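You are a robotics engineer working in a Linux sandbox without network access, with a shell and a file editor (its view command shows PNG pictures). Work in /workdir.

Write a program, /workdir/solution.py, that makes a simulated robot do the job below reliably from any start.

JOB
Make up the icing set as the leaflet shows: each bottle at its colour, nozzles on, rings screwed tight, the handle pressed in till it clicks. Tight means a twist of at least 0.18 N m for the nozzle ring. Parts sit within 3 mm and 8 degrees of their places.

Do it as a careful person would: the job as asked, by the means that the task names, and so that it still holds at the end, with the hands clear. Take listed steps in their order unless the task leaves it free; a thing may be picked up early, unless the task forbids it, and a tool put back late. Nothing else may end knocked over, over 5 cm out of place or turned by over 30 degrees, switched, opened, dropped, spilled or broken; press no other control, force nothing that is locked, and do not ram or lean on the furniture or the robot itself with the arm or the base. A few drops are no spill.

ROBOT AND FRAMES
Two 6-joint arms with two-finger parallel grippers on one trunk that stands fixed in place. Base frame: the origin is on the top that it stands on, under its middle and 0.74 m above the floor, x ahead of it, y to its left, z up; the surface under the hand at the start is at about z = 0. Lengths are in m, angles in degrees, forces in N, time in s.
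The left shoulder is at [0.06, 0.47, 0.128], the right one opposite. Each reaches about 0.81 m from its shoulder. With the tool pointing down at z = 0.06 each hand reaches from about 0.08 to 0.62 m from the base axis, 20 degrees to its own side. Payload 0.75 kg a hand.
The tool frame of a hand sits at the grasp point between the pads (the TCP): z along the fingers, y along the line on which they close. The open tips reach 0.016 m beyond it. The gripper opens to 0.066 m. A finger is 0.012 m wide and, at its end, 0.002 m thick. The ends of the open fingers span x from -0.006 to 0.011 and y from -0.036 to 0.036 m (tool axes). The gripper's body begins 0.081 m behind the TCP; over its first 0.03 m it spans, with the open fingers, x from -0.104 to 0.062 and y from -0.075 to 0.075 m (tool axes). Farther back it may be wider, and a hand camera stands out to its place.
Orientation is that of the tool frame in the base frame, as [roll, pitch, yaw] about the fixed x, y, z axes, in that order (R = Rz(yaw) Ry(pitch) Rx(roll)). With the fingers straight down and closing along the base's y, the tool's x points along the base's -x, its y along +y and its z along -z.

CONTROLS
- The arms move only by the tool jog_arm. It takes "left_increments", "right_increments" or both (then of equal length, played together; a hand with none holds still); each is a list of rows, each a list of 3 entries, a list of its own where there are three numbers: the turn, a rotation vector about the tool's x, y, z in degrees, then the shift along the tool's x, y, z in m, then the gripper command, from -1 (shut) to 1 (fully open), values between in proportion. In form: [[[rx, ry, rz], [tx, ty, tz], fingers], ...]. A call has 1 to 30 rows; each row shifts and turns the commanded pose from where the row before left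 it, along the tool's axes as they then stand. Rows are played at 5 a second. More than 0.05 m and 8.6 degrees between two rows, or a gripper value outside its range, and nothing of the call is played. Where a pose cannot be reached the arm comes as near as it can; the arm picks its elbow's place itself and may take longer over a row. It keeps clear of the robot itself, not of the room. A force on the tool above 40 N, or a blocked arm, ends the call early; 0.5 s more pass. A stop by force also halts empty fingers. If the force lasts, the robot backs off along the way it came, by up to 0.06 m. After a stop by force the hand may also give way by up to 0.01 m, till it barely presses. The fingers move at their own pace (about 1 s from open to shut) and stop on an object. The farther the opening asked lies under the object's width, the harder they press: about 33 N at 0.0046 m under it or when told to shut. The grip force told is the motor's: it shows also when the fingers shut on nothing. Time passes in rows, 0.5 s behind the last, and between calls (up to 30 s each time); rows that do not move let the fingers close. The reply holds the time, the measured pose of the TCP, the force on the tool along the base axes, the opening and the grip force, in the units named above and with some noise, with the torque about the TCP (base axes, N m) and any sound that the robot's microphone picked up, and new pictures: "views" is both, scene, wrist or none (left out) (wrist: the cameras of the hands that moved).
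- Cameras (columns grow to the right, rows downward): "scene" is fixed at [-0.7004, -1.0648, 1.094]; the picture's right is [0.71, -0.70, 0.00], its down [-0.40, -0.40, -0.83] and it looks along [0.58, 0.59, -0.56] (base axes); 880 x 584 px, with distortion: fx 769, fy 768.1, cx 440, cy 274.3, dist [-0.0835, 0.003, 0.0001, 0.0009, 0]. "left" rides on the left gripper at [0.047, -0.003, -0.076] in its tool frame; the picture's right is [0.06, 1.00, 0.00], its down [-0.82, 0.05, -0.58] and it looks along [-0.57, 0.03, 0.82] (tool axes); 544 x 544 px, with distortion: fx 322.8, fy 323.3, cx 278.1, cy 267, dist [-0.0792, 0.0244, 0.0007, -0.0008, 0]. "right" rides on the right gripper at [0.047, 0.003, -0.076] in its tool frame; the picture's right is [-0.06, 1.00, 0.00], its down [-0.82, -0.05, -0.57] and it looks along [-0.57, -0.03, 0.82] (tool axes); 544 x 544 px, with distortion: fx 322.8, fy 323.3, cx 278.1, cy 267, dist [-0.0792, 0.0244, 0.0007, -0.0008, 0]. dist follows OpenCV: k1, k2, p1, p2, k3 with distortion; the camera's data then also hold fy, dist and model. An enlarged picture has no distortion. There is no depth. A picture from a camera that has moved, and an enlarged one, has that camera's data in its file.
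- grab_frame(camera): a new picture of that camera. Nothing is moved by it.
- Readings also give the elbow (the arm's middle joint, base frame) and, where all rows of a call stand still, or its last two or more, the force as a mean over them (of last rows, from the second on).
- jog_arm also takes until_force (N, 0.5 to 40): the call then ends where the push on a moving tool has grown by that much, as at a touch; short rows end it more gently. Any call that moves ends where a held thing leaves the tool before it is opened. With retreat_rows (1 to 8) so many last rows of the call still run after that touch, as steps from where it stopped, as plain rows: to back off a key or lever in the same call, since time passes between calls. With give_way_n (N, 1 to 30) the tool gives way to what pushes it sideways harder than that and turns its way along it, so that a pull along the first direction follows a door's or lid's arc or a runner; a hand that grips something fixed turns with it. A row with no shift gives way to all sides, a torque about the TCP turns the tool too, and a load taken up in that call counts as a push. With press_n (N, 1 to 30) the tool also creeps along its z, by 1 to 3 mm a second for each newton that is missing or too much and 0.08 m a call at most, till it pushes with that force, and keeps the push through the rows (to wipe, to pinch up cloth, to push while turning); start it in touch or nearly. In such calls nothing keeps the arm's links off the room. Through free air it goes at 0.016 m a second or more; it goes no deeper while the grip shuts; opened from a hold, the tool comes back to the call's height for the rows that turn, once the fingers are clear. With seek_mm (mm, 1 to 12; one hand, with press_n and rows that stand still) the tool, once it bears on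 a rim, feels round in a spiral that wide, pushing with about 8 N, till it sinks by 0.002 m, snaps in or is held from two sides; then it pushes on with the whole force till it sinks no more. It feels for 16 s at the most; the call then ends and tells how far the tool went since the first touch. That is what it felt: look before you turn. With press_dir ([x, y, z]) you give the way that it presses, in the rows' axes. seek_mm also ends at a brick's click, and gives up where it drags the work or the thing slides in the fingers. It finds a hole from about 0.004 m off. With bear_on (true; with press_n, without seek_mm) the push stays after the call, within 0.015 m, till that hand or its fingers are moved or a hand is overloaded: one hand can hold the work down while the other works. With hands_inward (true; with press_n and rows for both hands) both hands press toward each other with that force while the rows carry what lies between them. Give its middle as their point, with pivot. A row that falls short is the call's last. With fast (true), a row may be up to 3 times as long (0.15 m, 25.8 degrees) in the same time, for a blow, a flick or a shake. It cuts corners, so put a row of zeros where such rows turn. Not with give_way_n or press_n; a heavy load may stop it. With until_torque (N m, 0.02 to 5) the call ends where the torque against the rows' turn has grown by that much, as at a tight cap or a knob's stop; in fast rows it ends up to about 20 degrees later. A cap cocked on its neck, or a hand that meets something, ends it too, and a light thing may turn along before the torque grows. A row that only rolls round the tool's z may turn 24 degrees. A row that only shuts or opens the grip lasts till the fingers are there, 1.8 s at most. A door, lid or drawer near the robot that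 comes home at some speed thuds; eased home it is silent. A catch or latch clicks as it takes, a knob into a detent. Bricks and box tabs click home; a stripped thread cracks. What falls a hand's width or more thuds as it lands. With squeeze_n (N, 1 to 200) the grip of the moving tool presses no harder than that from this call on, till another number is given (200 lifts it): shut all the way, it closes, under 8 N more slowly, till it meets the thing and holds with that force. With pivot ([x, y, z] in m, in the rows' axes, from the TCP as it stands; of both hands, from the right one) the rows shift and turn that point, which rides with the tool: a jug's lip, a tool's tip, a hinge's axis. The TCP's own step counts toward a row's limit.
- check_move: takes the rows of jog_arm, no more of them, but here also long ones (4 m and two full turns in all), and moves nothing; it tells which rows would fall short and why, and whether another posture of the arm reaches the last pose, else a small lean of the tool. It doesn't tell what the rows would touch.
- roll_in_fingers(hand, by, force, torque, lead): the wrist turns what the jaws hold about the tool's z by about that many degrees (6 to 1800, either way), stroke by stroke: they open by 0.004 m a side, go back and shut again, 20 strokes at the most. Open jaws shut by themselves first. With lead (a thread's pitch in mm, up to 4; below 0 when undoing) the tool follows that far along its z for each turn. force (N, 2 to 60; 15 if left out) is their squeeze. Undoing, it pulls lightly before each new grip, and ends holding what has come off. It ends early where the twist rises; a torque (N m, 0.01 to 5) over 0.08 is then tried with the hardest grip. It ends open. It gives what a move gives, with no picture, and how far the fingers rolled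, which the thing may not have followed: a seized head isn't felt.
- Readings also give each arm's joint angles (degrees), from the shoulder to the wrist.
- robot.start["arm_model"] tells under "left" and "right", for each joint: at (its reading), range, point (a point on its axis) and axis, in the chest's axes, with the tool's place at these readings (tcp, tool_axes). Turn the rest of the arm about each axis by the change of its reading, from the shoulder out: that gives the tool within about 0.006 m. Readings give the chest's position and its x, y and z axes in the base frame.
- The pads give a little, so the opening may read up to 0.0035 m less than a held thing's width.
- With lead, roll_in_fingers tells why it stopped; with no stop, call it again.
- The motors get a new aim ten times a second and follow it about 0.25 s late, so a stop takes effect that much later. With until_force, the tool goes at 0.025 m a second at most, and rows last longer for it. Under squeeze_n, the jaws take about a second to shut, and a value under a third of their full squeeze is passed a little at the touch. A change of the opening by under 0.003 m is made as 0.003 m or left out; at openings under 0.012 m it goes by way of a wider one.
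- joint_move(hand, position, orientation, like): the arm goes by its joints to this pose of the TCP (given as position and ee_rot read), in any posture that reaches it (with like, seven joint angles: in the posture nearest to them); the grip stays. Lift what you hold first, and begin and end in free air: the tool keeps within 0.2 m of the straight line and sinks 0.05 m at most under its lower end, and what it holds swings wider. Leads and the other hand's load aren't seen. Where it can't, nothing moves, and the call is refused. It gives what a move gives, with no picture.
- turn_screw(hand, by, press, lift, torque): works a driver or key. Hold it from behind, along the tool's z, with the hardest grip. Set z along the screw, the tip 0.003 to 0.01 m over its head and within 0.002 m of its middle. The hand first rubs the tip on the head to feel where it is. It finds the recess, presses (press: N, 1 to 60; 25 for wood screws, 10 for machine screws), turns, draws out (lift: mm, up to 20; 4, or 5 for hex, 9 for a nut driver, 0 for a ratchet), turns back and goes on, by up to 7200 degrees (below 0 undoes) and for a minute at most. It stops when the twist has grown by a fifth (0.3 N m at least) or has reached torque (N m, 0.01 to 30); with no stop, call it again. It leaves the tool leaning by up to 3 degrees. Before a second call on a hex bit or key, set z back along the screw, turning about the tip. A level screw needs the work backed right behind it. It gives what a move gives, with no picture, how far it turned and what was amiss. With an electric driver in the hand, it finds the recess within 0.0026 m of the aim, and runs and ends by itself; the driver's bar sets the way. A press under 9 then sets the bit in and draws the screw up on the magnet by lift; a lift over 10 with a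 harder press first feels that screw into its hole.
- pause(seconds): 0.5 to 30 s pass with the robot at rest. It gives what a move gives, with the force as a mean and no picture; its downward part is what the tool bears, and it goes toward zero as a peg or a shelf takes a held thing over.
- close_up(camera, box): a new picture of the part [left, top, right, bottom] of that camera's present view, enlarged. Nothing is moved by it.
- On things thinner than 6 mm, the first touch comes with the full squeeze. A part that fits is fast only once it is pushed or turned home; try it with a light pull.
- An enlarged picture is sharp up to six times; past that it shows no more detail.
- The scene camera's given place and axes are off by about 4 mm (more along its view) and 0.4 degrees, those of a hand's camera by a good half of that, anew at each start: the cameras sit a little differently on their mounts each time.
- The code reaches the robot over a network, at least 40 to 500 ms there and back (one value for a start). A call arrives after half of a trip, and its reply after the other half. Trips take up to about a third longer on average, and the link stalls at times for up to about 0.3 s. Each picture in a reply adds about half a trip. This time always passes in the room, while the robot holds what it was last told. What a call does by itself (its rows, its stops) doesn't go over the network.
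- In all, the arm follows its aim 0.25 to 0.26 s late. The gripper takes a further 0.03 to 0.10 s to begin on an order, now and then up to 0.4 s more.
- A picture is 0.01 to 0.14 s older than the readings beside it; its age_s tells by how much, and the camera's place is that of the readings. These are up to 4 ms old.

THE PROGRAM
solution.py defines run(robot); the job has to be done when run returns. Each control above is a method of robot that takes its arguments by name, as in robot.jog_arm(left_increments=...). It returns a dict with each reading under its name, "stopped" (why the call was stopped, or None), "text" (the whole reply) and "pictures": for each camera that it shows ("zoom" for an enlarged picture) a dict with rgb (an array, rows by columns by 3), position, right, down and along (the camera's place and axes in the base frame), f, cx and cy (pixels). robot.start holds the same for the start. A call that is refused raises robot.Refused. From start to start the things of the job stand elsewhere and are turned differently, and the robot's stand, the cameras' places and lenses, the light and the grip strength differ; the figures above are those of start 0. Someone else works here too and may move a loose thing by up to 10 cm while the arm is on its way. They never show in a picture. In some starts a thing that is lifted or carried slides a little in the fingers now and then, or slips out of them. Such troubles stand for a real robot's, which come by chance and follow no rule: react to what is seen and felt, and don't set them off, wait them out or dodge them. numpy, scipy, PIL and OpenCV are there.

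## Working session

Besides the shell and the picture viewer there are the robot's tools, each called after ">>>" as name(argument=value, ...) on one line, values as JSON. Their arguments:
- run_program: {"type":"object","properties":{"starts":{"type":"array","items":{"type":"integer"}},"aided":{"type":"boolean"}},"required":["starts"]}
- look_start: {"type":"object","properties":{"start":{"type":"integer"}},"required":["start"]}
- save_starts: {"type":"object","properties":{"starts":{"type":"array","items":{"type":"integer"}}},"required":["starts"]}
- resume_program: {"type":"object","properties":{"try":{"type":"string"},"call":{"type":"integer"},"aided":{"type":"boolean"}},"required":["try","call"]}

Start 0 reads:
time_s: 0.0
left_position: [0.3377, 0.1009, 0.2243]
left_ee_rot: [179.2, -0.6, 179.7]
left_wrist_force: [0.0, 0.3, -0.4]
left_torque: [0.0, 0.04, 0.01]
left_width: 0.066
left_gripper_force: 0.1
left_joint angles: [53.0, 22.1, 0.0, 60.2, 0.0, 98.7, 52.7]
left_elbow: [0.161, 0.3361, 0.3841]
right_position: [0.314, -0.16, 0.2506]
right_ee_rot: [-179.3, -0.5, -179.7]
right_wrist_force: [-1.1, 0.3, -0.3]
right_torque: [0.0, -0.01, -0.01]
right_width: 0.066
right_gripper_force: 0.0
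right_joint angles: [50.7, 9.0, 0.0, 74.3, 0.0, 97.6, 50.4]
right_elbow: [0.1271, -0.388, 0.4151]
chest position: [0.0001, 0.0002, 0.1281]
chest axes: [[1.0, 0.0004, 0.0], [-0.0004, 1.0, 0.0], [0.0, 0.0, 1.0]]
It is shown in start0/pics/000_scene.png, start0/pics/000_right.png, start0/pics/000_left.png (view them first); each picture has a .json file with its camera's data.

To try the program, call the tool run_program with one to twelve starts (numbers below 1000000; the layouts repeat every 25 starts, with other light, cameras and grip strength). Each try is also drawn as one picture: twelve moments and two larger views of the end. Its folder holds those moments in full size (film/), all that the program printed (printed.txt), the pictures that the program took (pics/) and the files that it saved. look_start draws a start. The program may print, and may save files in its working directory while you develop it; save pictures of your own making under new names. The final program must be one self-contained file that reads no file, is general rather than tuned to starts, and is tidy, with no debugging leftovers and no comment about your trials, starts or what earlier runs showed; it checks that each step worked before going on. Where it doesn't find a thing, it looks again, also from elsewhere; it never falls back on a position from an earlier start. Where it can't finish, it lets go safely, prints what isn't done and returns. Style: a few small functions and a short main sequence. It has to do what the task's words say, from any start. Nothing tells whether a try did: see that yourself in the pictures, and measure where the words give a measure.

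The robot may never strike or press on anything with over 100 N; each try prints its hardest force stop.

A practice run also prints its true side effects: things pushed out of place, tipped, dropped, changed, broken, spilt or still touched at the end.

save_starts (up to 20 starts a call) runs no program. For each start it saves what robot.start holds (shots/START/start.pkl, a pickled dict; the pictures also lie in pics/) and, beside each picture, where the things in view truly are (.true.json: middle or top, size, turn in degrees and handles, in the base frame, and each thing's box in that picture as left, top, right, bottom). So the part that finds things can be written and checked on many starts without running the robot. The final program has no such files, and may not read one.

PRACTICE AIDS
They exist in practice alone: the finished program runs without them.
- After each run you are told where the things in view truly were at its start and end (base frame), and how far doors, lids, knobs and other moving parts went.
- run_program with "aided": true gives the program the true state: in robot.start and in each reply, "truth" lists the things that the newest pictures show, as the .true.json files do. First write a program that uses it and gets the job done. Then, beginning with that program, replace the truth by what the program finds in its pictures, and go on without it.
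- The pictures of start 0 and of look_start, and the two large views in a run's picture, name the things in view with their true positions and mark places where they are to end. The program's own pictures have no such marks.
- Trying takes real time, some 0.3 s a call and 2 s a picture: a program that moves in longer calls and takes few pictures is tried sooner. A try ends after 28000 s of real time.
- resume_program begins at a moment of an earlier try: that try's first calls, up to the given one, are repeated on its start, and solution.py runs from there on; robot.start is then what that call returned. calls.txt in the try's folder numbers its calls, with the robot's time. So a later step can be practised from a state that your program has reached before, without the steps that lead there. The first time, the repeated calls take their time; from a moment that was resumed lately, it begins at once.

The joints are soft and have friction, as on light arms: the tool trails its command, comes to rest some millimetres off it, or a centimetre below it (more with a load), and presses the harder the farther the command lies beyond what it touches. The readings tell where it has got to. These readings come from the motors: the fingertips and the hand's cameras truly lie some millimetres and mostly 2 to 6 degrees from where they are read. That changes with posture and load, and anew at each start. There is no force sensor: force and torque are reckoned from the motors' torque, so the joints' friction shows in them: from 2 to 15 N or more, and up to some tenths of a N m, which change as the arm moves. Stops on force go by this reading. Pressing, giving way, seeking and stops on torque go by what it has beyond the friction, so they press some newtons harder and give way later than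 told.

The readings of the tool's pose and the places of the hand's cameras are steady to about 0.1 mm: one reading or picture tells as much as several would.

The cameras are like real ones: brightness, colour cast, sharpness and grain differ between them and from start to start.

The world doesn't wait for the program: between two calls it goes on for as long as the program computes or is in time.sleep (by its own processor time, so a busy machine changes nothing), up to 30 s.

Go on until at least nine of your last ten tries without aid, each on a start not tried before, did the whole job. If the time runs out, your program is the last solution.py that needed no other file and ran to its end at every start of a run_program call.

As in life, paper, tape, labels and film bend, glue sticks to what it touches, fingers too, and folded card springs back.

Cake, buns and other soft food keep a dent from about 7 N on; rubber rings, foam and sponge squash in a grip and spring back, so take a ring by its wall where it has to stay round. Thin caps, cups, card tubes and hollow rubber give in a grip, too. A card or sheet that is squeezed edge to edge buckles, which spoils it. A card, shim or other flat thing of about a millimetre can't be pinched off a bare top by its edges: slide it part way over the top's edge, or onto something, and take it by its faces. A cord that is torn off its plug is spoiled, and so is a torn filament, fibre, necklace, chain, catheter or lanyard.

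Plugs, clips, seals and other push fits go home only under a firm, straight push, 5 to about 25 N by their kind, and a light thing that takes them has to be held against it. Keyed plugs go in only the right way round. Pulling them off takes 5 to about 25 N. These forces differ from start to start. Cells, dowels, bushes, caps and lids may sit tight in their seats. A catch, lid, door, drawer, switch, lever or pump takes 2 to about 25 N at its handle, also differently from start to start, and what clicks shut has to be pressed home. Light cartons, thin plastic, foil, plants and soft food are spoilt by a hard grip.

```bash
cd /workdir; ls -laR . | head -50; cat start0/pics/*.json; nproc; free -g; python3 -c "import cv2, scipy, numpy; print(cv2.__version__, scipy.__version__, numpy.__version__)"
```

```text
.:
total 16
drwxr-xr-x  4 agent agent 4096 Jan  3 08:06 .
drwxr-xr-x 22 root  root  4096 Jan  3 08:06 ..
drwxr-xr-x  2 agent agent 4096 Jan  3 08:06 pics
drwxr-xr-x  3 agent agent 4096 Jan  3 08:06 start0

./pics:
total 8
drwxr-xr-x 2 agent agent 4096 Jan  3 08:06 .
drwxr-xr-x 4 agent agent 4096 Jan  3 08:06 ..

./start0:
total 12
drwxr-xr-x 3 agent agent 4096 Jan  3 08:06 .
drwxr-xr-x 4 agent agent 4096 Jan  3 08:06 ..
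drwxr-xr-x 2 agent agent 4096 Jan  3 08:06 pics

./start0/pics:
total 1544
drwxr-xr-x 2 agent agent   4096 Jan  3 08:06 .
drwxr-xr-x 3 agent agent   4096 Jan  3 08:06 ..
-rw-r--r-- 1 agent agent    275 Jan  1  1970 000_left.json
-rw-r--r-- 1 agent agent 396909 Jan  1  1970 000_left.png
-rw-r--r-- 1 agent agent    279 Jan  1  1970 000_right.json
-rw-r--r-- 1 agent agent 384213 Jan  1  1970 000_right.png
-rw-r--r-- 1 agent agent    276 Jan  1  1970 000_scene.json
-rw-r--r-- 1 agent agent 778234 Jan  1  1970 000_scene.png
{"position": [0.2932, 0.0979, 0.3002], "right": [-0.0547, 0.9984, 0.0144], "down": [0.8233, 0.0369, 0.5664], "along": [0.565, 0.0428, -0.824], "f": 322.8, "cx": 278.1, "cy": 267.0, "fy": 323.3, "dist": [-0.0792, 0.0244, 0.0007, -0.0008, 0], "model": "radial", "age_s": 0.047}{"position": [0.2685, -0.1562, 0.327], "right": [0.0547, 0.9984, -0.0119], "down": [0.8229, -0.0383, 0.5669], "along": [0.5655, -0.0409, -0.8237], "f": 322.8, "cx": 278.1, "cy": 267.0, "fy": 323.3, "dist": [-0.0792, 0.0244, 0.0007, -0.0008, 0], "model": "radial", "age_s": 0.033}{"position": [-0.7004, -1.0648, 1.094], "right": [0.7107, -0.7035, 0.0], "down": [-0.3963, -0.4004, -0.8262], "along": [0.5812, 0.5872, -0.5633], "f": 769.0, "cx": 440.0, "cy": 274.3, "fy": 768.1, "dist": [-0.0835, 0.003, 0.0001, 0.0009, 0], "model": "radial", "age_s": 0.075}2
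               total        used        free      shared  buff/cache   available
Mem:               3           0           3           0           0           3
Swap:              0           0           0
4.12.0 1.16.1 2.3.5
```

View /workdir/start0/pics/000_scene.png

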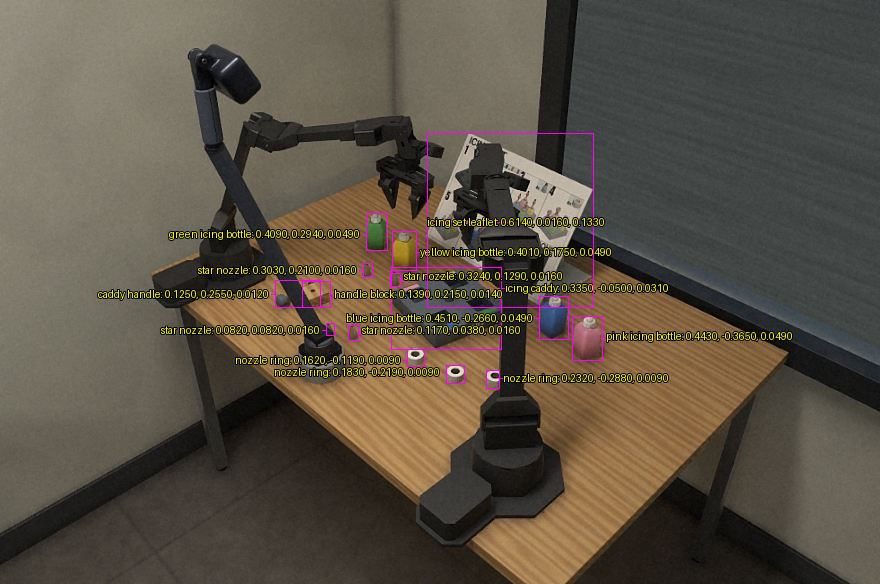

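View /workdir/start0/pics/000_left.png

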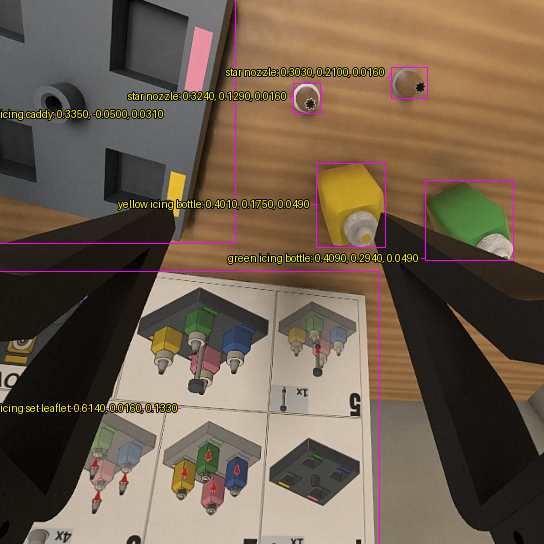

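View /workdir/start0/pics/000_right.png

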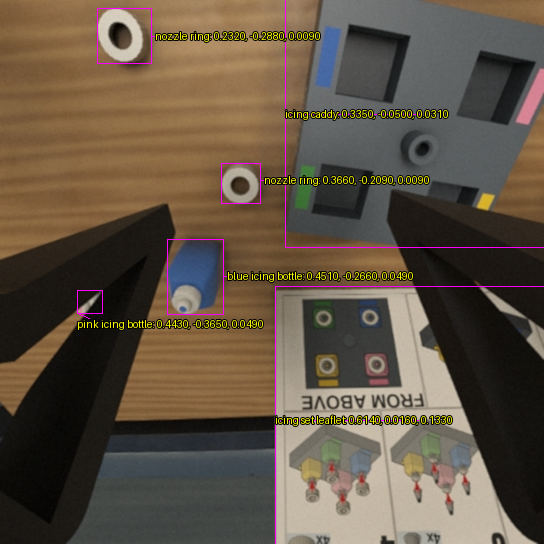

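>>> save_starts(starts=[0,1,2,3,4,5,6,7,8,9,10,11,12,13,14,15,16,17,18,19])

```text
shots/0: start.pkl, pics/000_scene.true.json, pics/000_right.true.json, pics/000_left.true.json
shots/1: start.pkl, pics/000_scene.true.json, pics/000_right.true.json, pics/000_left.true.json
shots/2: start.pkl, pics/000_scene.true.json, pics/000_right.true.json, pics/000_left.true.json
shots/3: start.pkl, pics/000_scene.true.json, pics/000_right.true.json, pics/000_left.true.json
shots/4: start.pkl, pics/000_scene.true.json, pics/000_right.true.json, pics/000_left.true.json
shots/5: start.pkl, pics/000_scene.true.json, pics/000_right.true.json, pics/000_left.true.json
shots/6: start.pkl, pics/000_scene.true.json, pics/000_right.true.json, pics/000_left.true.json
shots/7: start.pkl, pics/000_scene.true.json, pics/000_right.true.json, pics/000_left.true.json
shots/8: start.pkl, pics/000_scene.true.json, pics/000_right.true.json, pics/000_left.true.json
shots/9: start.pkl, pics/000_scene.true.json, pics/000_right.true.json, pics/000_left.true.json
shots/10: start.pkl, pics/000_scene.true.json, pics/000_right.true.json, pics/000_left.true.json
shots/11: start.pkl, pics/000_scene.true.json, pics/000_right.true.json, pics/000_left.true.json
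shots/12: start.pkl, pics/000_scene.true.json, pics/000_right.true.json, pics/000_left.true.json
shots/13: start.pkl, pics/000_scene.true.json, pics/000_right.true.json, pics/000_left.true.json
shots/14: start.pkl, pics/000_scene.true.json, pics/000_right.true.json, pics/000_left.true.json
shots/15: start.pkl, pics/000_scene.true.json, pics/000_right.true.json, pics/000_left.true.json
shots/16: start.pkl, pics/000_scene.true.json, pics/000_right.true.json, pics/000_left.true.json
shots/17: start.pkl, pics/000_scene.true.json, pics/000_right.true.json, pics/000_left.true.json
shots/18: start.pkl, pics/000_scene.true.json, pics/000_right.true.json, pics/000_left.true.json
shots/19: start.pkl, pics/000_scene.true.json, pics/000_right.true.json, pics/000_left.true.json
```

```bash
cd /workdir; ls -la shots/0 shots/0/pics; cat shots/0/pics/000_scene.true.json; python3 -c "
import pickle
d=pickle.load(open('shots/0/start.pkl','rb'))
for k,v in d.items():
    if k=='pictures':
        for c,p in v.items(): print(c,{a:(b if a!='rgb' else b.shape) for a,b in p.items()})
    else: print(k,':',v)
"
```

```text
shots/0:
total 3260
drwxr-xr-x  3 agent agent    4096 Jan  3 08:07 .
drwxr-xr-x 22 agent agent    4096 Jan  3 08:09 ..
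drwxr-xr-x  2 agent agent    4096 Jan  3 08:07 pics
-rw-r--r--  1 agent agent 3322329 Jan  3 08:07 start.pkl

shots/0/pics:
total 1608
drwxr-xr-x 2 agent agent   4096 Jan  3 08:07 .
drwxr-xr-x 3 agent agent   4096 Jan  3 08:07 ..
-rw-r--r-- 1 agent agent    275 Jan  1  1970 000_left.json
-rw-r--r-- 1 agent agent 406010 Jan  1  1970 000_left.png
-rw-r--r-- 1 agent agent   2506 Jan  1  1970 000_left.true.json
-rw-r--r-- 1 agent agent    279 Jan  1  1970 000_right.json
-rw-r--r-- 1 agent agent 391914 Jan  1  1970 000_right.png
-rw-r--r-- 1 agent agent   2506 Jan  1  1970 000_right.true.json
-rw-r--r-- 1 agent agent    276 Jan  1  1970 000_scene.json
-rw-r--r-- 1 agent agent 808633 Jan  1  1970 000_scene.png
-rw-r--r-- 1 agent agent   2772 Jan  1  1970 000_scene.true.json
{"time_s": 0.0, "things": [{"name": "icing caddy", "centre": [0.335, -0.05, 0.031], "size": [0.196, 0.196, 0.062], "yaw": -13.0, "tilt": 0, "foot_top_z": [0.0, 0.062], "box": [391, 267, 501, 349]}, {"name": "pink icing bottle", "centre": [0.443, -0.365, 0.049], "size": [0.046, 0.046, 0.098], "yaw": -24.0, "tilt": 0, "foot_top_z": [0.0, 0.099], "box": [572, 316, 602, 360]}, {"name": "star nozzle", "centre": [0.117, 0.038, 0.016], "size": [0.023, 0.023, 0.032], "yaw": -155.0, "tilt": 0, "foot_top_z": [0.0, 0.032], "box": [348, 325, 358, 340]}, {"name": "yellow icing bottle", "centre": [0.401, 0.175, 0.049], "size": [0.046, 0.046, 0.098], "yaw": 19.0, "tilt": 0, "foot_top_z": [0.0, 0.099], "box": [392, 231, 416, 270]}, {"name": "star nozzle", "centre": [0.082, 0.082, 0.016], "size": [0.023, 0.023, 0.032], "yaw": -176.0, "tilt": 0, "foot_top_z": [0.0, 0.032], "box": [326, 323, 334, 335]}, {"name": "blue icing bottle", "centre": [0.451, -0.266, 0.049], "size": [0.046, 0.046, 0.098], "yaw": 81.0, "tilt": 0, "foot_top_z":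 [0.0, 0.099], "box": [539, 296, 568, 339]}, {"name": "star nozzle", "centre": [0.324, 0.129, 0.016], "size": [0.023, 0.023, 0.032], "yaw": -48.0, "tilt": 0, "foot_top_z": [0.0, 0.032], "box": [390, 273, 400, 286]}, {"name": "green icing bottle", "centre": [0.409, 0.294, 0.049], "size": [0.046, 0.046, 0.098], "yaw": 37.0, "tilt": 0, "foot_top_z": [0.0, 0.099], "box": [366, 213, 387, 250]}, {"name": "star nozzle", "centre": [0.303, 0.21, 0.016], "size": [0.023, 0.023, 0.032], "yaw": 64.0, "tilt": 0, "foot_top_z": [0.0, 0.032], "box": [363, 263, 372, 277]}, {"name": "nozzle ring", "centre": [0.162, -0.119, 0.009], "size": [0.036, 0.036, 0.018], "yaw": 58.0, "tilt": 0, "foot_top_z": [0.0, 0.018], "box": [407, 349, 424, 366]}, {"name": "nozzle ring", "centre": [0.232, -0.288, 0.009], "size": [0.036, 0.036, 0.018], "yaw": -106.0, "tilt": 0, "foot_top_z": [0.0, 0.018], "box": [486, 370, 499, 388]}, {"name": "nozzle ring", "centre": [0.366, -0.209, 0.009], "size": [0.036, 0.036, 0.018], "yaw": -74.0, "tilt": 0, "foot_top_z": [0.0, 0.018]}, {"name": "nozzle ring", "centre": [0.183, -0.219, 0.009], "size": [0.036, 0.036, 0.018], "yaw": 116.0, "tilt": 0, "foot_top_z": [0.0, 0.018], "box": [446, 365, 464, 383]}, {"name": "caddy handle", "centre": [0.125, 0.255, 0.012], "size": [0.03, 0.03, 0.132], "yaw": 32.0, "tilt": 86, "foot_top_z": [-0.008, 0.032], "box": [275, 280, 320, 307]}, {"name": "handle block", "centre": [0.139, 0.215, 0.014], "size": [0.056, 0.056, 0.028], "yaw": -99.0, "tilt": 0, "foot_top_z": [0.0, 0.028], "box": [302, 281, 330, 307]}, {"name": "icing set leaflet", "centre": [0.614, 0.016, 0.133], "size": [0.42, 0.193, 0.265], "yaw": -94.0, "tilt": 0, "foot_top_z": [0.0, 0.265], "box": [427, 133, 593, 307]}]}stopped : None
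text : time_s: 0.0
left_position: [0.3377, 0.1009, 0.2243]
left_ee_rot: [179.2, -0.6, 179.7]
left_wrist_force: [0.0, 0.3, -0.4]
left_torque: [0.0, 0.04, 0.01]
left_width: 0.066
left_gripper_force: 0.1
left_joint angles: [53.0, 22.1, 0.0, 60.2, 0.0, 98.7, 52.7]
left_elbow: [0.161, 0.3361, 0.3841]
right_position: [0.314, -0.16, 0.2506]
right_ee_rot: [-179.3, -0.5, -179.7]
right_wrist_force: [-1.1, 0.3, -0.3]
right_torque: [0.0, -0.01, -0.01]
right_width: 0.066
right_gripper_force: 0.0
right_joint angles: [50.7, 9.0, 0.0, 74.3, 0.0, 97.6, 50.4]
right_elbow: [0.1271, -0.388, 0.4151]
chest position: [0.0001, 0.0002, 0.1281]
chest axes: [[1.0, 0.0004, 0.0], [-0.0004, 1.0, 0.0], [0.0, 0.0, 1.0]]
time_s : 0.0
left_position : [0.3377, 0.1009, 0.2243]
left_ee_rot : [179.2, -0.6, 179.7]
left_wrist_force : [0.0, 0.3, -0.4]
left_torque : [0.0, 0.04, 0.01]
left_width : 0.066
left_gripper_force : 0.1
left_joint angles : [53.0, 22.1, 0.0, 60.2, 0.0, 98.7, 52.7]
left_elbow : [0.161, 0.3361, 0.3841]
right_position : [0.314, -0.16, 0.2506]
right_ee_rot : [-179.3, -0.5, -179.7]
right_wrist_force : [-1.1, 0.3, -0.3]
right_torque : [0.0, -0.01, -0.01]
right_width : 0.066
right_gripper_force : 0.0
right_joint angles : [50.7, 9.0, 0.0, 74.3, 0.0, 97.6, 50.4]
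right_elbow : [0.1271, -0.388, 0.4151]
chest position : [0.0001, 0.0002, 0.1281]
chest axes : [[1.0, 0.0004, 0.0], [-0.0004, 1.0, 0.0], [0.0, 0.0, 1.0]]
scene {'position': array([-0.7004, -1.0648,  1.094 ]), 'right': array([ 0.7107, -0.7035,  0.    ]), 'down': array([-0.3963, -0.4004, -0.8262]), 'along': array([ 0.5812,  0.5872, -0.5633]), 'f': 769.0, 'cx': 440.0, 'cy': 274.3, 'fy': 768.1, 'dist': array([-0.0835,  0.003 ,  0.0001,  0.0009,  0.    ]), 'model': 'radial', 'age_s': 0.075, 'rgb': (584, 880, 3)}
right {'position': array([ 0.2685, -0.1562,  0.327 ]), 'right': array([ 0.0547,  0.9984, -0.0119]), 'down': array([ 0.8229, -0.0383,  0.5669]), 'along': array([ 0.5655, -0.0409, -0.8237]), 'f': 322.8, 'cx': 278.1, 'cy': 267.0, 'fy': 323.3, 'dist': array([-0.0792,  0.0244,  0.0007, -0.0008,  0.    ]), 'model': 'radial', 'age_s': 0.033, 'rgb': (544, 544, 3)}
left {'position': array([0.2932, 0.0979, 0.3002]), 'right': array([-0.0547,  0.9984,  0.0144]), 'down': array([0.8233, 0.0369, 0.5664]), 'along': array([ 0.565 ,  0.0428, -0.824 ]), 'f': 322.8, 'cx': 278.1, 'cy': 267.0, 'fy': 323.3, 'dist': array([-0.0792,  0.0244,  0.0007, -0.0008,  0.    ]), 'model': 'radial', 'age_s': 0.047, 'rgb': (544, 544, 3)}
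arm_model : {'left': {'at': [53.05, 22.09, 0.0, 60.17, 0.01, 98.71, 52.69], 'range': [[-175.0, 175.0], [-104.0, 70.0], [0.0, 0.0], [2.0, 178.0], [-175.0, 175.0], [-105.0, 126.0], [-175.0, 175.0]], 'point': [[0.06, 0.47, -0.048], [0.06, 0.47, 0.0], [0.06, 0.47, 0.0], [0.161, 0.3357, 0.2556], [0.2801, 0.1774, 0.2825], [0.3397, 0.0982, 0.296], [0.3386, 0.0996, 0.1912]], 'axis': [[0.0, 0.0, -1.0], [0.7991, 0.6011, 0.0], [0.0, 0.0, 0.0], [0.7991, 0.6011, 0.0], [-0.5957, 0.7919, -0.1346], [0.7992, 0.6011, -0.0002], [0.0105, -0.0135, 0.9999]], 'slides': [False, False, False, False, False, False, False], 'tcp': [0.3377, 0.1009, 0.0963], 'tool_axes': [[-0.9999, 0.0054, 0.0098], [0.0056, 0.9999, 0.0135], [-0.0097, 0.0135, -0.9999]]}, 'right': {'at': [50.66, 9.0, 0.0, 74.25, 0.03, 97.62, 50.36], 'range': [[-175.0, 175.0], [-104.0, 70.0], [0.0, 0.0], [2.0, 178.0], [-175.0, 175.0], [-105.0, 126.0], [-175.0, 175.0]], 'point': [[0.06, -0.47, -0.048], [0.06, -0.47, 0.0], [0.06, -0.47, 0.0], [0.127, -0.3882, 0.287], [0.2529, -0.2346, 0.3105], [0.3159, -0.1578, 0.3223], [0.3149, -0.159, 0.2175]], 'axis': [[0.0, 0.0, 1.0], [-0.7734, 0.6339, 0.0], [0.0, 0.0, 0.0], [-0.7734, 0.6339, 0.0], [0.6295, 0.768, 0.1175], [-0.7734, 0.6339, 0.0004], [-0.01, -0.0115, -0.9999]], 'slides': [False, False, False, False, False, False, False], 'tcp': [0.314, -0.1601, 0.1225], 'tool_axes': [[-0.9999, -0.0045, 0.0092], [-0.0046, 0.9999, -0.0114], [-0.0092, -0.0115, -0.9999]]}}
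```

>>> save_starts(starts=[20,21,22,23,24])

```text
shots/20: start.pkl, pics/000_scene.true.json, pics/000_right.true.json, pics/000_left.true.json
shots/21: start.pkl, pics/000_scene.true.json, pics/000_right.true.json, pics/000_left.true.json
shots/22: start.pkl, pics/000_scene.true.json, pics/000_right.true.json, pics/000_left.true.json
shots/23: start.pkl, pics/000_scene.true.json, pics/000_right.true.json, pics/000_left.true.json
shots/24: start.pkl, pics/000_scene.true.json, pics/000_right.true.json, pics/000_left.true.json
```

```bash
cd /workdir; mkdir -p dev; cat > dev/layouts.py <<'E'
import json, numpy as np, cv2
tiles=[]
for s in range(25):
    T=json.load(open(f'shots/{s}/pics/000_scene.true.json'))['things']
    im=np.full((330,400,3),255,np.uint8)
    P=lambda x,y:(int(200-y*350),int(290-x*350))
    cv2.circle(im,P(.06,.47),8,(0,0,0),-1);cv2.circle(im,P(.06,-.47),8,(0,0,0),-1);cv2.circle(im,P(0,0),10,(0,0,0),1)
    for t in T:
        x,y,z=t['centre']; sx,sy,sz=t['size']; a=np.radians(t['yaw'])
        n=t['name']
        col=(0,0,0)
        for k,c in dict(pink=(180,100,255),yellow=(0,200,230),blue=(255,0,0),green=(0,160,0),red=(0,0,255)).items():
            if k in n: col=c
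        if 'nozzle' in n: cv2.circle(im,P(x,y),int(sx*175),(128,128,128),-1 if 'star' in n else 1)
        elif n=='caddy handle': cv2.circle(im,P(x,y),4,(0,0,255),-1)
        else:
            pts=[P(x+np.cos(a)*u*sx/2-np.sin(a)*v*sy/2,y+np.sin(a)*u*sx/2+np.cos(a)*v*sy/2) for u,v in[(1,1),(1,-1),(-1,-1),(-1,1)]]
            cv2.polylines(im,[np.array(pts)],True,col,1)
    cv2.putText(im,str(s),(5,20),0,.6,(0,0,0));cv2.rectangle(im,(0,0),(399,329),(0,0,0))
    tiles.append(im)
    print(s,len(T),[(t['name'][:12],t['centre'],t['size'],t['yaw'],t['tilt'],t['foot_top_z']) for t in T if t['name'] in('icing caddy','caddy handle','handle block')])
    print('   ',sorted(set((t['name'],tuple(t['size']),t['tilt']) for t in T if t['name'] not in('icing caddy','caddy handle','handle block'))))
cv2.imwrite('dev/layouts.png',np.vstack([np.hstack(tiles[i*5:i*5+5]) for i in range(5)]))
E
python3 dev/layouts.py
```

```text
0 16 [('icing caddy', [0.335, -0.05, 0.031], [0.196, 0.196, 0.062], -13.0, 0, [0.0, 0.062]), ('caddy handle', [0.125, 0.255, 0.012], [0.03, 0.03, 0.132], 32.0, 86, [-0.008, 0.032]), ('handle block', [0.139, 0.215, 0.014], [0.056, 0.056, 0.028], -99.0, 0, [0.0, 0.028])]
    [('blue icing bottle', (0.046, 0.046, 0.098), 0), ('green icing bottle', (0.046, 0.046, 0.098), 0), ('icing set leaflet', (0.42, 0.193, 0.265), 0), ('nozzle ring', (0.036, 0.036, 0.018), 0), ('pink icing bottle', (0.046, 0.046, 0.098), 0), ('star nozzle', (0.023, 0.023, 0.032), 0), ('yellow icing bottle', (0.046, 0.046, 0.098), 0)]
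1 16 [('icing caddy', [0.344, -0.106, 0.031], [0.196, 0.196, 0.062], -96.0, 0, [0.0, 0.062]), ('caddy handle', [0.401, 0.278, 0.012], [0.03, 0.03, 0.132], 65.0, 86, [-0.013, 0.037]), ('handle block', [0.28, 0.24, 0.014], [0.056, 0.056, 0.028], -90.0, 0, [0.0, 0.028])]
    [('blue icing bottle', (0.046, 0.046, 0.098), 0), ('green icing bottle', (0.046, 0.046, 0.098), 0), ('icing set leaflet', (0.42, 0.193, 0.265), 0), ('nozzle ring', (0.036, 0.036, 0.018), 0), ('pink icing bottle', (0.046, 0.046, 0.098), 0), ('star nozzle', (0.023, 0.023, 0.032), 0), ('yellow icing bottle', (0.046, 0.046, 0.098), 0)]
2 16 [('icing caddy', [0.33, -0.04, 0.031], [0.196, 0.196, 0.062], -90.0, 0, [0.0, 0.062]), ('caddy handle', [0.232, 0.229, 0.074], [0.03, 0.03, 0.132], -91.0, 0, [0.008, 0.14]), ('handle block', [0.232, 0.229, 0.014], [0.056, 0.056, 0.028], -91.0, 0, [0.0, 0.028])]
    [('blue icing bottle', (0.046, 0.046, 0.098), 0), ('green icing bottle', (0.046, 0.046, 0.098), 0), ('icing set leaflet', (0.42, 0.193, 0.265), 0), ('nozzle ring', (0.036, 0.036, 0.018), 0), ('pink icing bottle', (0.046, 0.046, 0.098), 0), ('star nozzle', (0.023, 0.023, 0.032), 0), ('yellow icing bottle', (0.046, 0.046, 0.098), 0)]
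3 16 [('icing caddy', [0.208, 0.045, 0.031], [0.196, 0.196, 0.062], 79.0, 0, [0.0, 0.062]), ('caddy handle', [0.224, 0.404, 0.074], [0.03, 0.03, 0.132], -86.0, 0, [0.008, 0.14]), ('handle block', [0.224, 0.404, 0.014], [0.056, 0.056, 0.028], -86.0, 0, [0.0, 0.028])]
    [('blue icing bottle', (0.046, 0.046, 0.098), 0), ('green icing bottle', (0.046, 0.046, 0.098), 0), ('icing set leaflet', (0.42, 0.193, 0.265), 0), ('nozzle ring', (0.036, 0.036, 0.018), 0), ('pink icing bottle', (0.046, 0.046, 0.098), 0), ('star nozzle', (0.023, 0.023, 0.032), 0), ('yellow icing bottle', (0.046, 0.046, 0.098), 0)]
4 16 [('icing caddy', [0.331, 0.04, 0.031], [0.196, 0.196, 0.062], -86.0, 0, [0.0, 0.062]), ('caddy handle', [0.297, 0.336, 0.012], [0.03, 0.03, 0.132], 124.0, 86, [-0.01, 0.034]), ('handle block', [0.28, 0.39, 0.014], [0.056, 0.056, 0.028], -90.0, 0, [0.0, 0.028])]
    [('blue icing bottle', (0.046, 0.046, 0.098), 0), ('green icing bottle', (0.046, 0.046, 0.098), 0), ('icing set leaflet', (0.42, 0.193, 0.265), 0), ('nozzle ring', (0.036, 0.036, 0.018), 0), ('pink icing bottle', (0.046, 0.046, 0.098), 0), ('star nozzle', (0.023, 0.023, 0.032), 0), ('yellow icing bottle', (0.046, 0.046, 0.098), 0)]
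5 16 [('icing caddy', [0.366, -0.011, 0.031], [0.196, 0.196, 0.062], -5.0, 0, [0.0, 0.062]), ('caddy handle', [0.284, 0.303, 0.074], [0.03, 0.03, 0.132], -86.0, 0, [0.008, 0.14]), ('handle block', [0.284, 0.303, 0.014], [0.056, 0.056, 0.028], -86.0, 0, [0.0, 0.028])]
    [('blue icing bottle', (0.046, 0.046, 0.098), 0), ('green icing bottle', (0.046, 0.046, 0.098), 0), ('icing set leaflet', (0.42, 0.193, 0.265), 0), ('nozzle ring', (0.036, 0.036, 0.018), 0), ('pink icing bottle', (0.046, 0.046, 0.098), 0), ('star nozzle', (0.023, 0.023, 0.032), 0), ('yellow icing bottle', (0.046, 0.046, 0.098), 0)]
6 16 [('icing caddy', [0.293, -0.003, 0.031], [0.196, 0.196, 0.062], -5.0, 0, [0.0, 0.062]), ('caddy handle', [0.223, 0.281, 0.012], [0.03, 0.03, 0.132], -103.0, 86, [-0.013, 0.037]), ('handle block', [0.23, 0.34, 0.014], [0.056, 0.056, 0.028], -90.0, 0, [0.0, 0.028])]
    [('blue icing bottle', (0.046, 0.046, 0.098), 0), ('green icing bottle', (0.046, 0.046, 0.098), 0), ('icing set leaflet', (0.42, 0.193, 0.265), 0), ('nozzle ring', (0.036, 0.036, 0.018), 0), ('pink icing bottle', (0.046, 0.046, 0.098), 0), ('star nozzle', (0.023, 0.023, 0.032), 0), ('yellow icing bottle', (0.046, 0.046, 0.098), 0)]
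7 16 [('icing caddy', [0.351, -0.013, 0.031], [0.196, 0.196, 0.062], -86.0, 0, [0.0, 0.062]), ('caddy handle', [0.383, 0.386, 0.012], [0.03, 0.03, 0.132], 63.0, 86, [-0.01, 0.034]), ('handle block', [0.28, 0.29, 0.014], [0.056, 0.056, 0.028], -90.0, 0, [0.0, 0.028])]
    [('blue icing bottle', (0.046, 0.046, 0.098), 0), ('green icing bottle', (0.046, 0.046, 0.098), 0), ('icing set leaflet', (0.42, 0.193, 0.265), 0), ('nozzle ring', (0.036, 0.036, 0.018), 0), ('pink icing bottle', (0.046, 0.046, 0.098), 0), ('star nozzle', (0.023, 0.023, 0.032), 0), ('yellow icing bottle', (0.046, 0.046, 0.098), 0)]
8 16 [('icing caddy', [0.295, -0.008, 0.031], [0.196, 0.196, 0.062], 165.0, 0, [0.0, 0.062]), ('caddy handle', [0.356, 0.362, 0.012], [0.03, 0.03, 0.132], 175.0, 86, [-0.013, 0.037]), ('handle block', [0.23, 0.34, 0.014], [0.056, 0.056, 0.028], -90.0, 0, [0.0, 0.028])]
    [('blue icing bottle', (0.046, 0.046, 0.098), 0), ('green icing bottle', (0.046, 0.046, 0.098), 0), ('icing set leaflet', (0.42, 0.193, 0.265), 0), ('nozzle ring', (0.036, 0.036, 0.018), 0), ('pink icing bottle', (0.046, 0.046, 0.098), 0), ('star nozzle', (0.023, 0.023, 0.032), 0), ('yellow icing bottle', (0.046, 0.046, 0.098), 0)]
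9 16 [('icing caddy', [0.259, -0.09, 0.031], [0.196, 0.196, 0.062], 117.0, 0, [0.0, 0.062]), ('caddy handle', [0.297, 0.353, 0.012], [0.03, 0.03, 0.132], 65.0, 86, [-0.009, 0.033]), ('handle block', [0.28, 0.24, 0.014], [0.056, 0.056, 0.028], -90.0, 0, [0.0, 0.028])]
    [('blue icing bottle', (0.046, 0.046, 0.098), 0), ('green icing bottle', (0.046, 0.046, 0.098), 0), ('icing set leaflet', (0.42, 0.193, 0.265), 0), ('nozzle ring', (0.036, 0.036, 0.018), 0), ('pink icing bottle', (0.046, 0.046, 0.098), 0), ('star nozzle', (0.023, 0.023, 0.032), 0), ('yellow icing bottle', (0.046, 0.046, 0.098), 0)]
10 16 [('icing caddy', [0.282, 0.015, 0.031], [0.196, 0.196, 0.062], -91.0, 0, [0.0, 0.062]), ('caddy handle', [0.228, 0.331, 0.012], [0.03, 0.03, 0.132], 79.0, 86, [-0.012, 0.036]), ('handle block', [0.255, 0.36, 0.014], [0.056, 0.056, 0.028], -115.0, 0, [0.0, 0.028])]
    [('blue icing bottle', (0.046, 0.046, 0.098), 0), ('green icing bottle', (0.046, 0.046, 0.098), 0), ('icing set leaflet', (0.42, 0.193, 0.265), 0), ('nozzle ring', (0.036, 0.036, 0.018), 0), ('pink icing bottle', (0.046, 0.046, 0.098), 0), ('star nozzle', (0.023, 0.023, 0.032), 0), ('yellow icing bottle', (0.046, 0.046, 0.098), 0)]
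11 16 [('icing caddy', [0.35, 0.056, 0.031], [0.196, 0.196, 0.062], -86.0, 0, [0.0, 0.062]), ('caddy handle', [0.282, 0.428, 0.074], [0.03, 0.03, 0.132], -119.0, 0, [0.008, 0.14]), ('handle block', [0.282, 0.428, 0.014], [0.056, 0.056, 0.028], -119.0, 0, [0.0, 0.028])]
    [('blue icing bottle', (0.046, 0.046, 0.098), 0), ('green icing bottle', (0.046, 0.046, 0.098), 0), ('icing set leaflet', (0.42, 0.193, 0.265), 0), ('nozzle ring', (0.036, 0.036, 0.018), 0), ('pink icing bottle', (0.046, 0.046, 0.098), 0), ('star nozzle', (0.023, 0.023, 0.032), 0), ('yellow icing bottle', (0.046, 0.046, 0.098), 0)]
12 16 [('icing caddy', [0.296, -0.035, 0.031], [0.196, 0.196, 0.062], -93.0, 0, [0.0, 0.062]), ('caddy handle', [0.376, 0.288, 0.012], [0.03, 0.03, 0.132], -147.0, 86, [-0.01, 0.033]), ('handle block', [0.28, 0.29, 0.014], [0.056, 0.056, 0.028], -90.0, 0, [0.0, 0.028])]
    [('blue icing bottle', (0.046, 0.046, 0.098), 0), ('green icing bottle', (0.046, 0.046, 0.098), 0), ('icing set leaflet', (0.42, 0.193, 0.265), 0), ('nozzle ring', (0.036, 0.036, 0.018), 0), ('pink icing bottle', (0.046, 0.046, 0.098), 0), ('star nozzle', (0.023, 0.023, 0.032), 0), ('yellow icing bottle', (0.046, 0.046, 0.098), 0)]
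13 16 [('icing caddy', [0.31, 0.076, 0.031], [0.196, 0.196, 0.062], -90.0, 0, [0.0, 0.062]), ('caddy handle', [0.265, 0.486, 0.012], [0.03, 0.03, 0.132], 115.0, 86, [-0.013, 0.037]), ('handle block', [0.28, 0.39, 0.014], [0.056, 0.056, 0.028], -90.0, 0, [0.0, 0.028])]
    [('blue icing bottle', (0.046, 0.046, 0.098), 0), ('green icing bottle', (0.046, 0.046, 0.098), 0), ('icing set leaflet', (0.42, 0.193, 0.265), 0), ('nozzle ring', (0.036, 0.036, 0.018), 0), ('pink icing bottle', (0.046, 0.046, 0.098), 0), ('star nozzle', (0.023, 0.023, 0.032), 0), ('yellow icing bottle', (0.046, 0.046, 0.098), 0)]
14 16 [('icing caddy', [0.33, 0.06, 0.031], [0.196, 0.196, 0.062], -90.0, 0, [0.0, 0.062]), ('caddy handle', [0.334, 0.412, 0.012], [0.03, 0.03, 0.132], -158.0, 86, [-0.011, 0.035]), ('handle block', [0.28, 0.39, 0.014], [0.056, 0.056, 0.028], -90.0, 0, [0.0, 0.028])]
    [('blue icing bottle', (0.046, 0.046, 0.098), 0), ('green icing bottle', (0.046, 0.046, 0.098), 0), ('icing set leaflet', (0.42, 0.193, 0.265), 0), ('nozzle ring', (0.036, 0.036, 0.018), 0), ('pink icing bottle', (0.046, 0.046, 0.098), 0), ('star nozzle', (0.023, 0.023, 0.032), 0), ('yellow icing bottle', (0.046, 0.046, 0.098), 0)]
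15 16 [('icing caddy', [0.324, -0.043, 0.031], [0.196, 0.196, 0.062], -90.0, 0, [0.0, 0.062]), ('caddy handle', [0.316, 0.391, 0.012], [0.03, 0.03, 0.132], 113.0, 86, [-0.012, 0.036]), ('handle block', [0.28, 0.29, 0.014], [0.056, 0.056, 0.028], -90.0, 0, [0.0, 0.028])]
    [('blue icing bottle', (0.046, 0.046, 0.098), 0), ('green icing bottle', (0.046, 0.046, 0.098), 0), ('icing set leaflet', (0.42, 0.193, 0.265), 0), ('nozzle ring', (0.036, 0.036, 0.018), 0), ('pink icing bottle', (0.046, 0.046, 0.098), 0), ('star nozzle', (0.023, 0.023, 0.032), 0), ('yellow icing bottle', (0.046, 0.046, 0.098), 0)]
16 15 [('icing caddy', [0.326, 0.025, 0.031], [0.196, 0.196, 0.062], -98.0, 0, [0.0, 0.062]), ('caddy handle', [0.307, 0.339, 0.012], [0.03, 0.03, 0.132], -133.0, 86, [-0.01, 0.034]), ('handle block', [0.23, 0.34, 0.014], [0.056, 0.056, 0.028], -90.0, 0, [0.0, 0.028])]
    [('blue icing bottle', (0.046, 0.046, 0.098), 0), ('green icing bottle', (0.046, 0.046, 0.098), 0), ('icing set leaflet', (0.42, 0.193, 0.265), 0), ('nozzle ring', (0.036, 0.036, 0.018), 0), ('pink icing bottle', (0.046, 0.046, 0.098), 0), ('star nozzle', (0.023, 0.023, 0.032), 0), ('yellow icing bottle', (0.046, 0.046, 0.098), 0)]
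17 16 [('icing caddy', [0.249, 0.144, 0.031], [0.196, 0.196, 0.062], -90.0, 0, [0.0, 0.062]), ('caddy handle', [0.259, 0.531, 0.012], [0.03, 0.03, 0.132], -169.0, 86, [-0.008, 0.032]), ('handle block', [0.23, 0.44, 0.014], [0.056, 0.056, 0.028], -90.0, 0, [0.0, 0.028])]
    [('blue icing bottle', (0.046, 0.046, 0.098), 0), ('green icing bottle', (0.046, 0.046, 0.098), 0), ('icing set leaflet', (0.42, 0.193, 0.265), 0), ('nozzle ring', (0.036, 0.036, 0.018), 0), ('pink icing bottle', (0.046, 0.046, 0.098), 0), ('star nozzle', (0.023, 0.023, 0.032), 0), ('yellow icing bottle', (0.046, 0.046, 0.098), 0)]
18 16 [('icing caddy', [0.298, 0.11, 0.031], [0.196, 0.196, 0.062], -91.0, 0, [0.0, 0.062]), ('caddy handle', [0.169, 0.338, 0.074], [0.03, 0.03, 0.132], -121.0, 0, [0.008, 0.14]), ('handle block', [0.169, 0.338, 0.014], [0.056, 0.056, 0.028], -121.0, 0, [0.0, 0.028])]
    [('blue icing bottle', (0.046, 0.046, 0.098), 0), ('green icing bottle', (0.046, 0.046, 0.098), 0), ('icing set leaflet', (0.42, 0.193, 0.265), 0), ('nozzle ring', (0.036, 0.036, 0.018), 0), ('pink icing bottle', (0.046, 0.046, 0.098), 0), ('star nozzle', (0.023, 0.023, 0.032), 0), ('yellow icing bottle', (0.046, 0.046, 0.098), 0)]
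19 16 [('icing caddy', [0.33, 0.06, 0.031], [0.196, 0.196, 0.062], -90.0, 0, [0.0, 0.062]), ('caddy handle', [0.27, 0.484, 0.012], [0.03, 0.03, 0.132], 81.0, 86, [-0.012, 0.036]), ('handle block', [0.28, 0.39, 0.014], [0.056, 0.056, 0.028], -90.0, 0, [0.0, 0.028])]
    [('blue icing bottle', (0.046, 0.046, 0.098), 0), ('green icing bottle', (0.046, 0.046, 0.098), 0), ('icing set leaflet', (0.42, 0.193, 0.265), 0), ('nozzle ring', (0.036, 0.036, 0.018), 0), ('pink icing bottle', (0.046, 0.046, 0.098), 0), ('star nozzle', (0.023, 0.023, 0.032), 0), ('yellow icing bottle', (0.046, 0.046, 0.098), 0)]
20 16 [('icing caddy', [0.235, 0.129, 0.031], [0.196, 0.196, 0.062], 3.0, 0, [0.0, 0.062]), ('caddy handle', [0.348, 0.509, 0.012], [0.03, 0.03, 0.132], 28.0, 86, [-0.01, 0.033]), ('handle block', [0.23, 0.44, 0.014], [0.056, 0.056, 0.028], -90.0, 0, [0.0, 0.028])]
    [('blue icing bottle', (0.046, 0.046, 0.098), 0), ('green icing bottle', (0.046, 0.046, 0.098), 0), ('icing set leaflet', (0.42, 0.193, 0.265), 0), ('nozzle ring', (0.036, 0.036, 0.018), 0), ('pink icing bottle', (0.046, 0.046, 0.098), 0), ('star nozzle', (0.023, 0.023, 0.032), 0), ('yellow icing bottle', (0.046, 0.046, 0.098), 0)]
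21 14 [('icing caddy', [0.377, 0.007, 0.031], [0.196, 0.196, 0.062], 0.0, 0, [0.0, 0.062]), ('caddy handle', [0.332, 0.322, 0.012], [0.03, 0.03, 0.132], 76.0, 86, [-0.008, 0.032]), ('handle block', [0.28, 0.34, 0.014], [0.056, 0.056, 0.028], -90.0, 0, [0.0, 0.028])]
    [('blue icing bottle', (0.046, 0.046, 0.098), 0), ('green icing bottle', (0.046, 0.046, 0.098), 0), ('icing set leaflet', (0.42, 0.193, 0.265), 0), ('nozzle ring', (0.036, 0.036, 0.018), 0), ('pink icing bottle', (0.046, 0.046, 0.098), 0), ('star nozzle', (0.023, 0.023, 0.032), 0), ('yellow icing bottle', (0.046, 0.046, 0.098), 0)]
22 16 [('icing caddy', [0.28, 0.034, 0.031], [0.196, 0.196, 0.062], 86.0, 0, [0.0, 0.062]), ('caddy handle', [0.203, 0.354, 0.074], [0.03, 0.03, 0.132], -64.0, 0, [0.008, 0.14]), ('handle block', [0.203, 0.354, 0.014], [0.056, 0.056, 0.028], -64.0, 0, [0.0, 0.028])]
    [('blue icing bottle', (0.046, 0.046, 0.098), 0), ('green icing bottle', (0.046, 0.046, 0.098), 0), ('icing set leaflet', (0.42, 0.193, 0.265), 0), ('nozzle ring', (0.036, 0.036, 0.018), 0), ('pink icing bottle', (0.046, 0.046, 0.098), 0), ('star nozzle', (0.023, 0.023, 0.032), 0), ('yellow icing bottle', (0.046, 0.046, 0.098), 0)]
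23 16 [('icing caddy', [0.201, -0.018, 0.031], [0.196, 0.196, 0.062], -101.0, 0, [0.0, 0.062]), ('caddy handle', [0.374, 0.348, 0.012], [0.03, 0.03, 0.132], 55.0, 86, [-0.01, 0.034]), ('handle block', [0.18, 0.29, 0.014], [0.056, 0.056, 0.028], -90.0, 0, [0.0, 0.028])]
    [('blue icing bottle', (0.046, 0.046, 0.098), 0), ('green icing bottle', (0.046, 0.046, 0.098), 0), ('icing set leaflet', (0.42, 0.193, 0.265), 0), ('nozzle ring', (0.036, 0.036, 0.018), 0), ('pink icing bottle', (0.046, 0.046, 0.098), 0), ('star nozzle', (0.023, 0.023, 0.032), 0), ('yellow icing bottle', (0.046, 0.046, 0.098), 0)]
24 16 [('icing caddy', [0.282, -0.067, 0.031], [0.196, 0.196, 0.062], -82.0, 0, [0.0, 0.062]), ('caddy handle', [0.17, 0.351, 0.012], [0.03, 0.03, 0.132], 117.0, 86, [-0.013, 0.037]), ('handle block', [0.199, 0.319, 0.014], [0.056, 0.056, 0.028], -52.0, 0, [0.0, 0.028])]
    [('blue icing bottle', (0.046, 0.046, 0.098), 0), ('green icing bottle', (0.046, 0.046, 0.098), 0), ('icing set leaflet', (0.42, 0.193, 0.265), 0), ('nozzle ring', (0.036, 0.036, 0.018), 0), ('pink icing bottle', (0.046, 0.046, 0.098), 0), ('star nozzle', (0.023, 0.023, 0.032), 0), ('yellow icing bottle', (0.046, 0.046, 0.098), 0)]
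```

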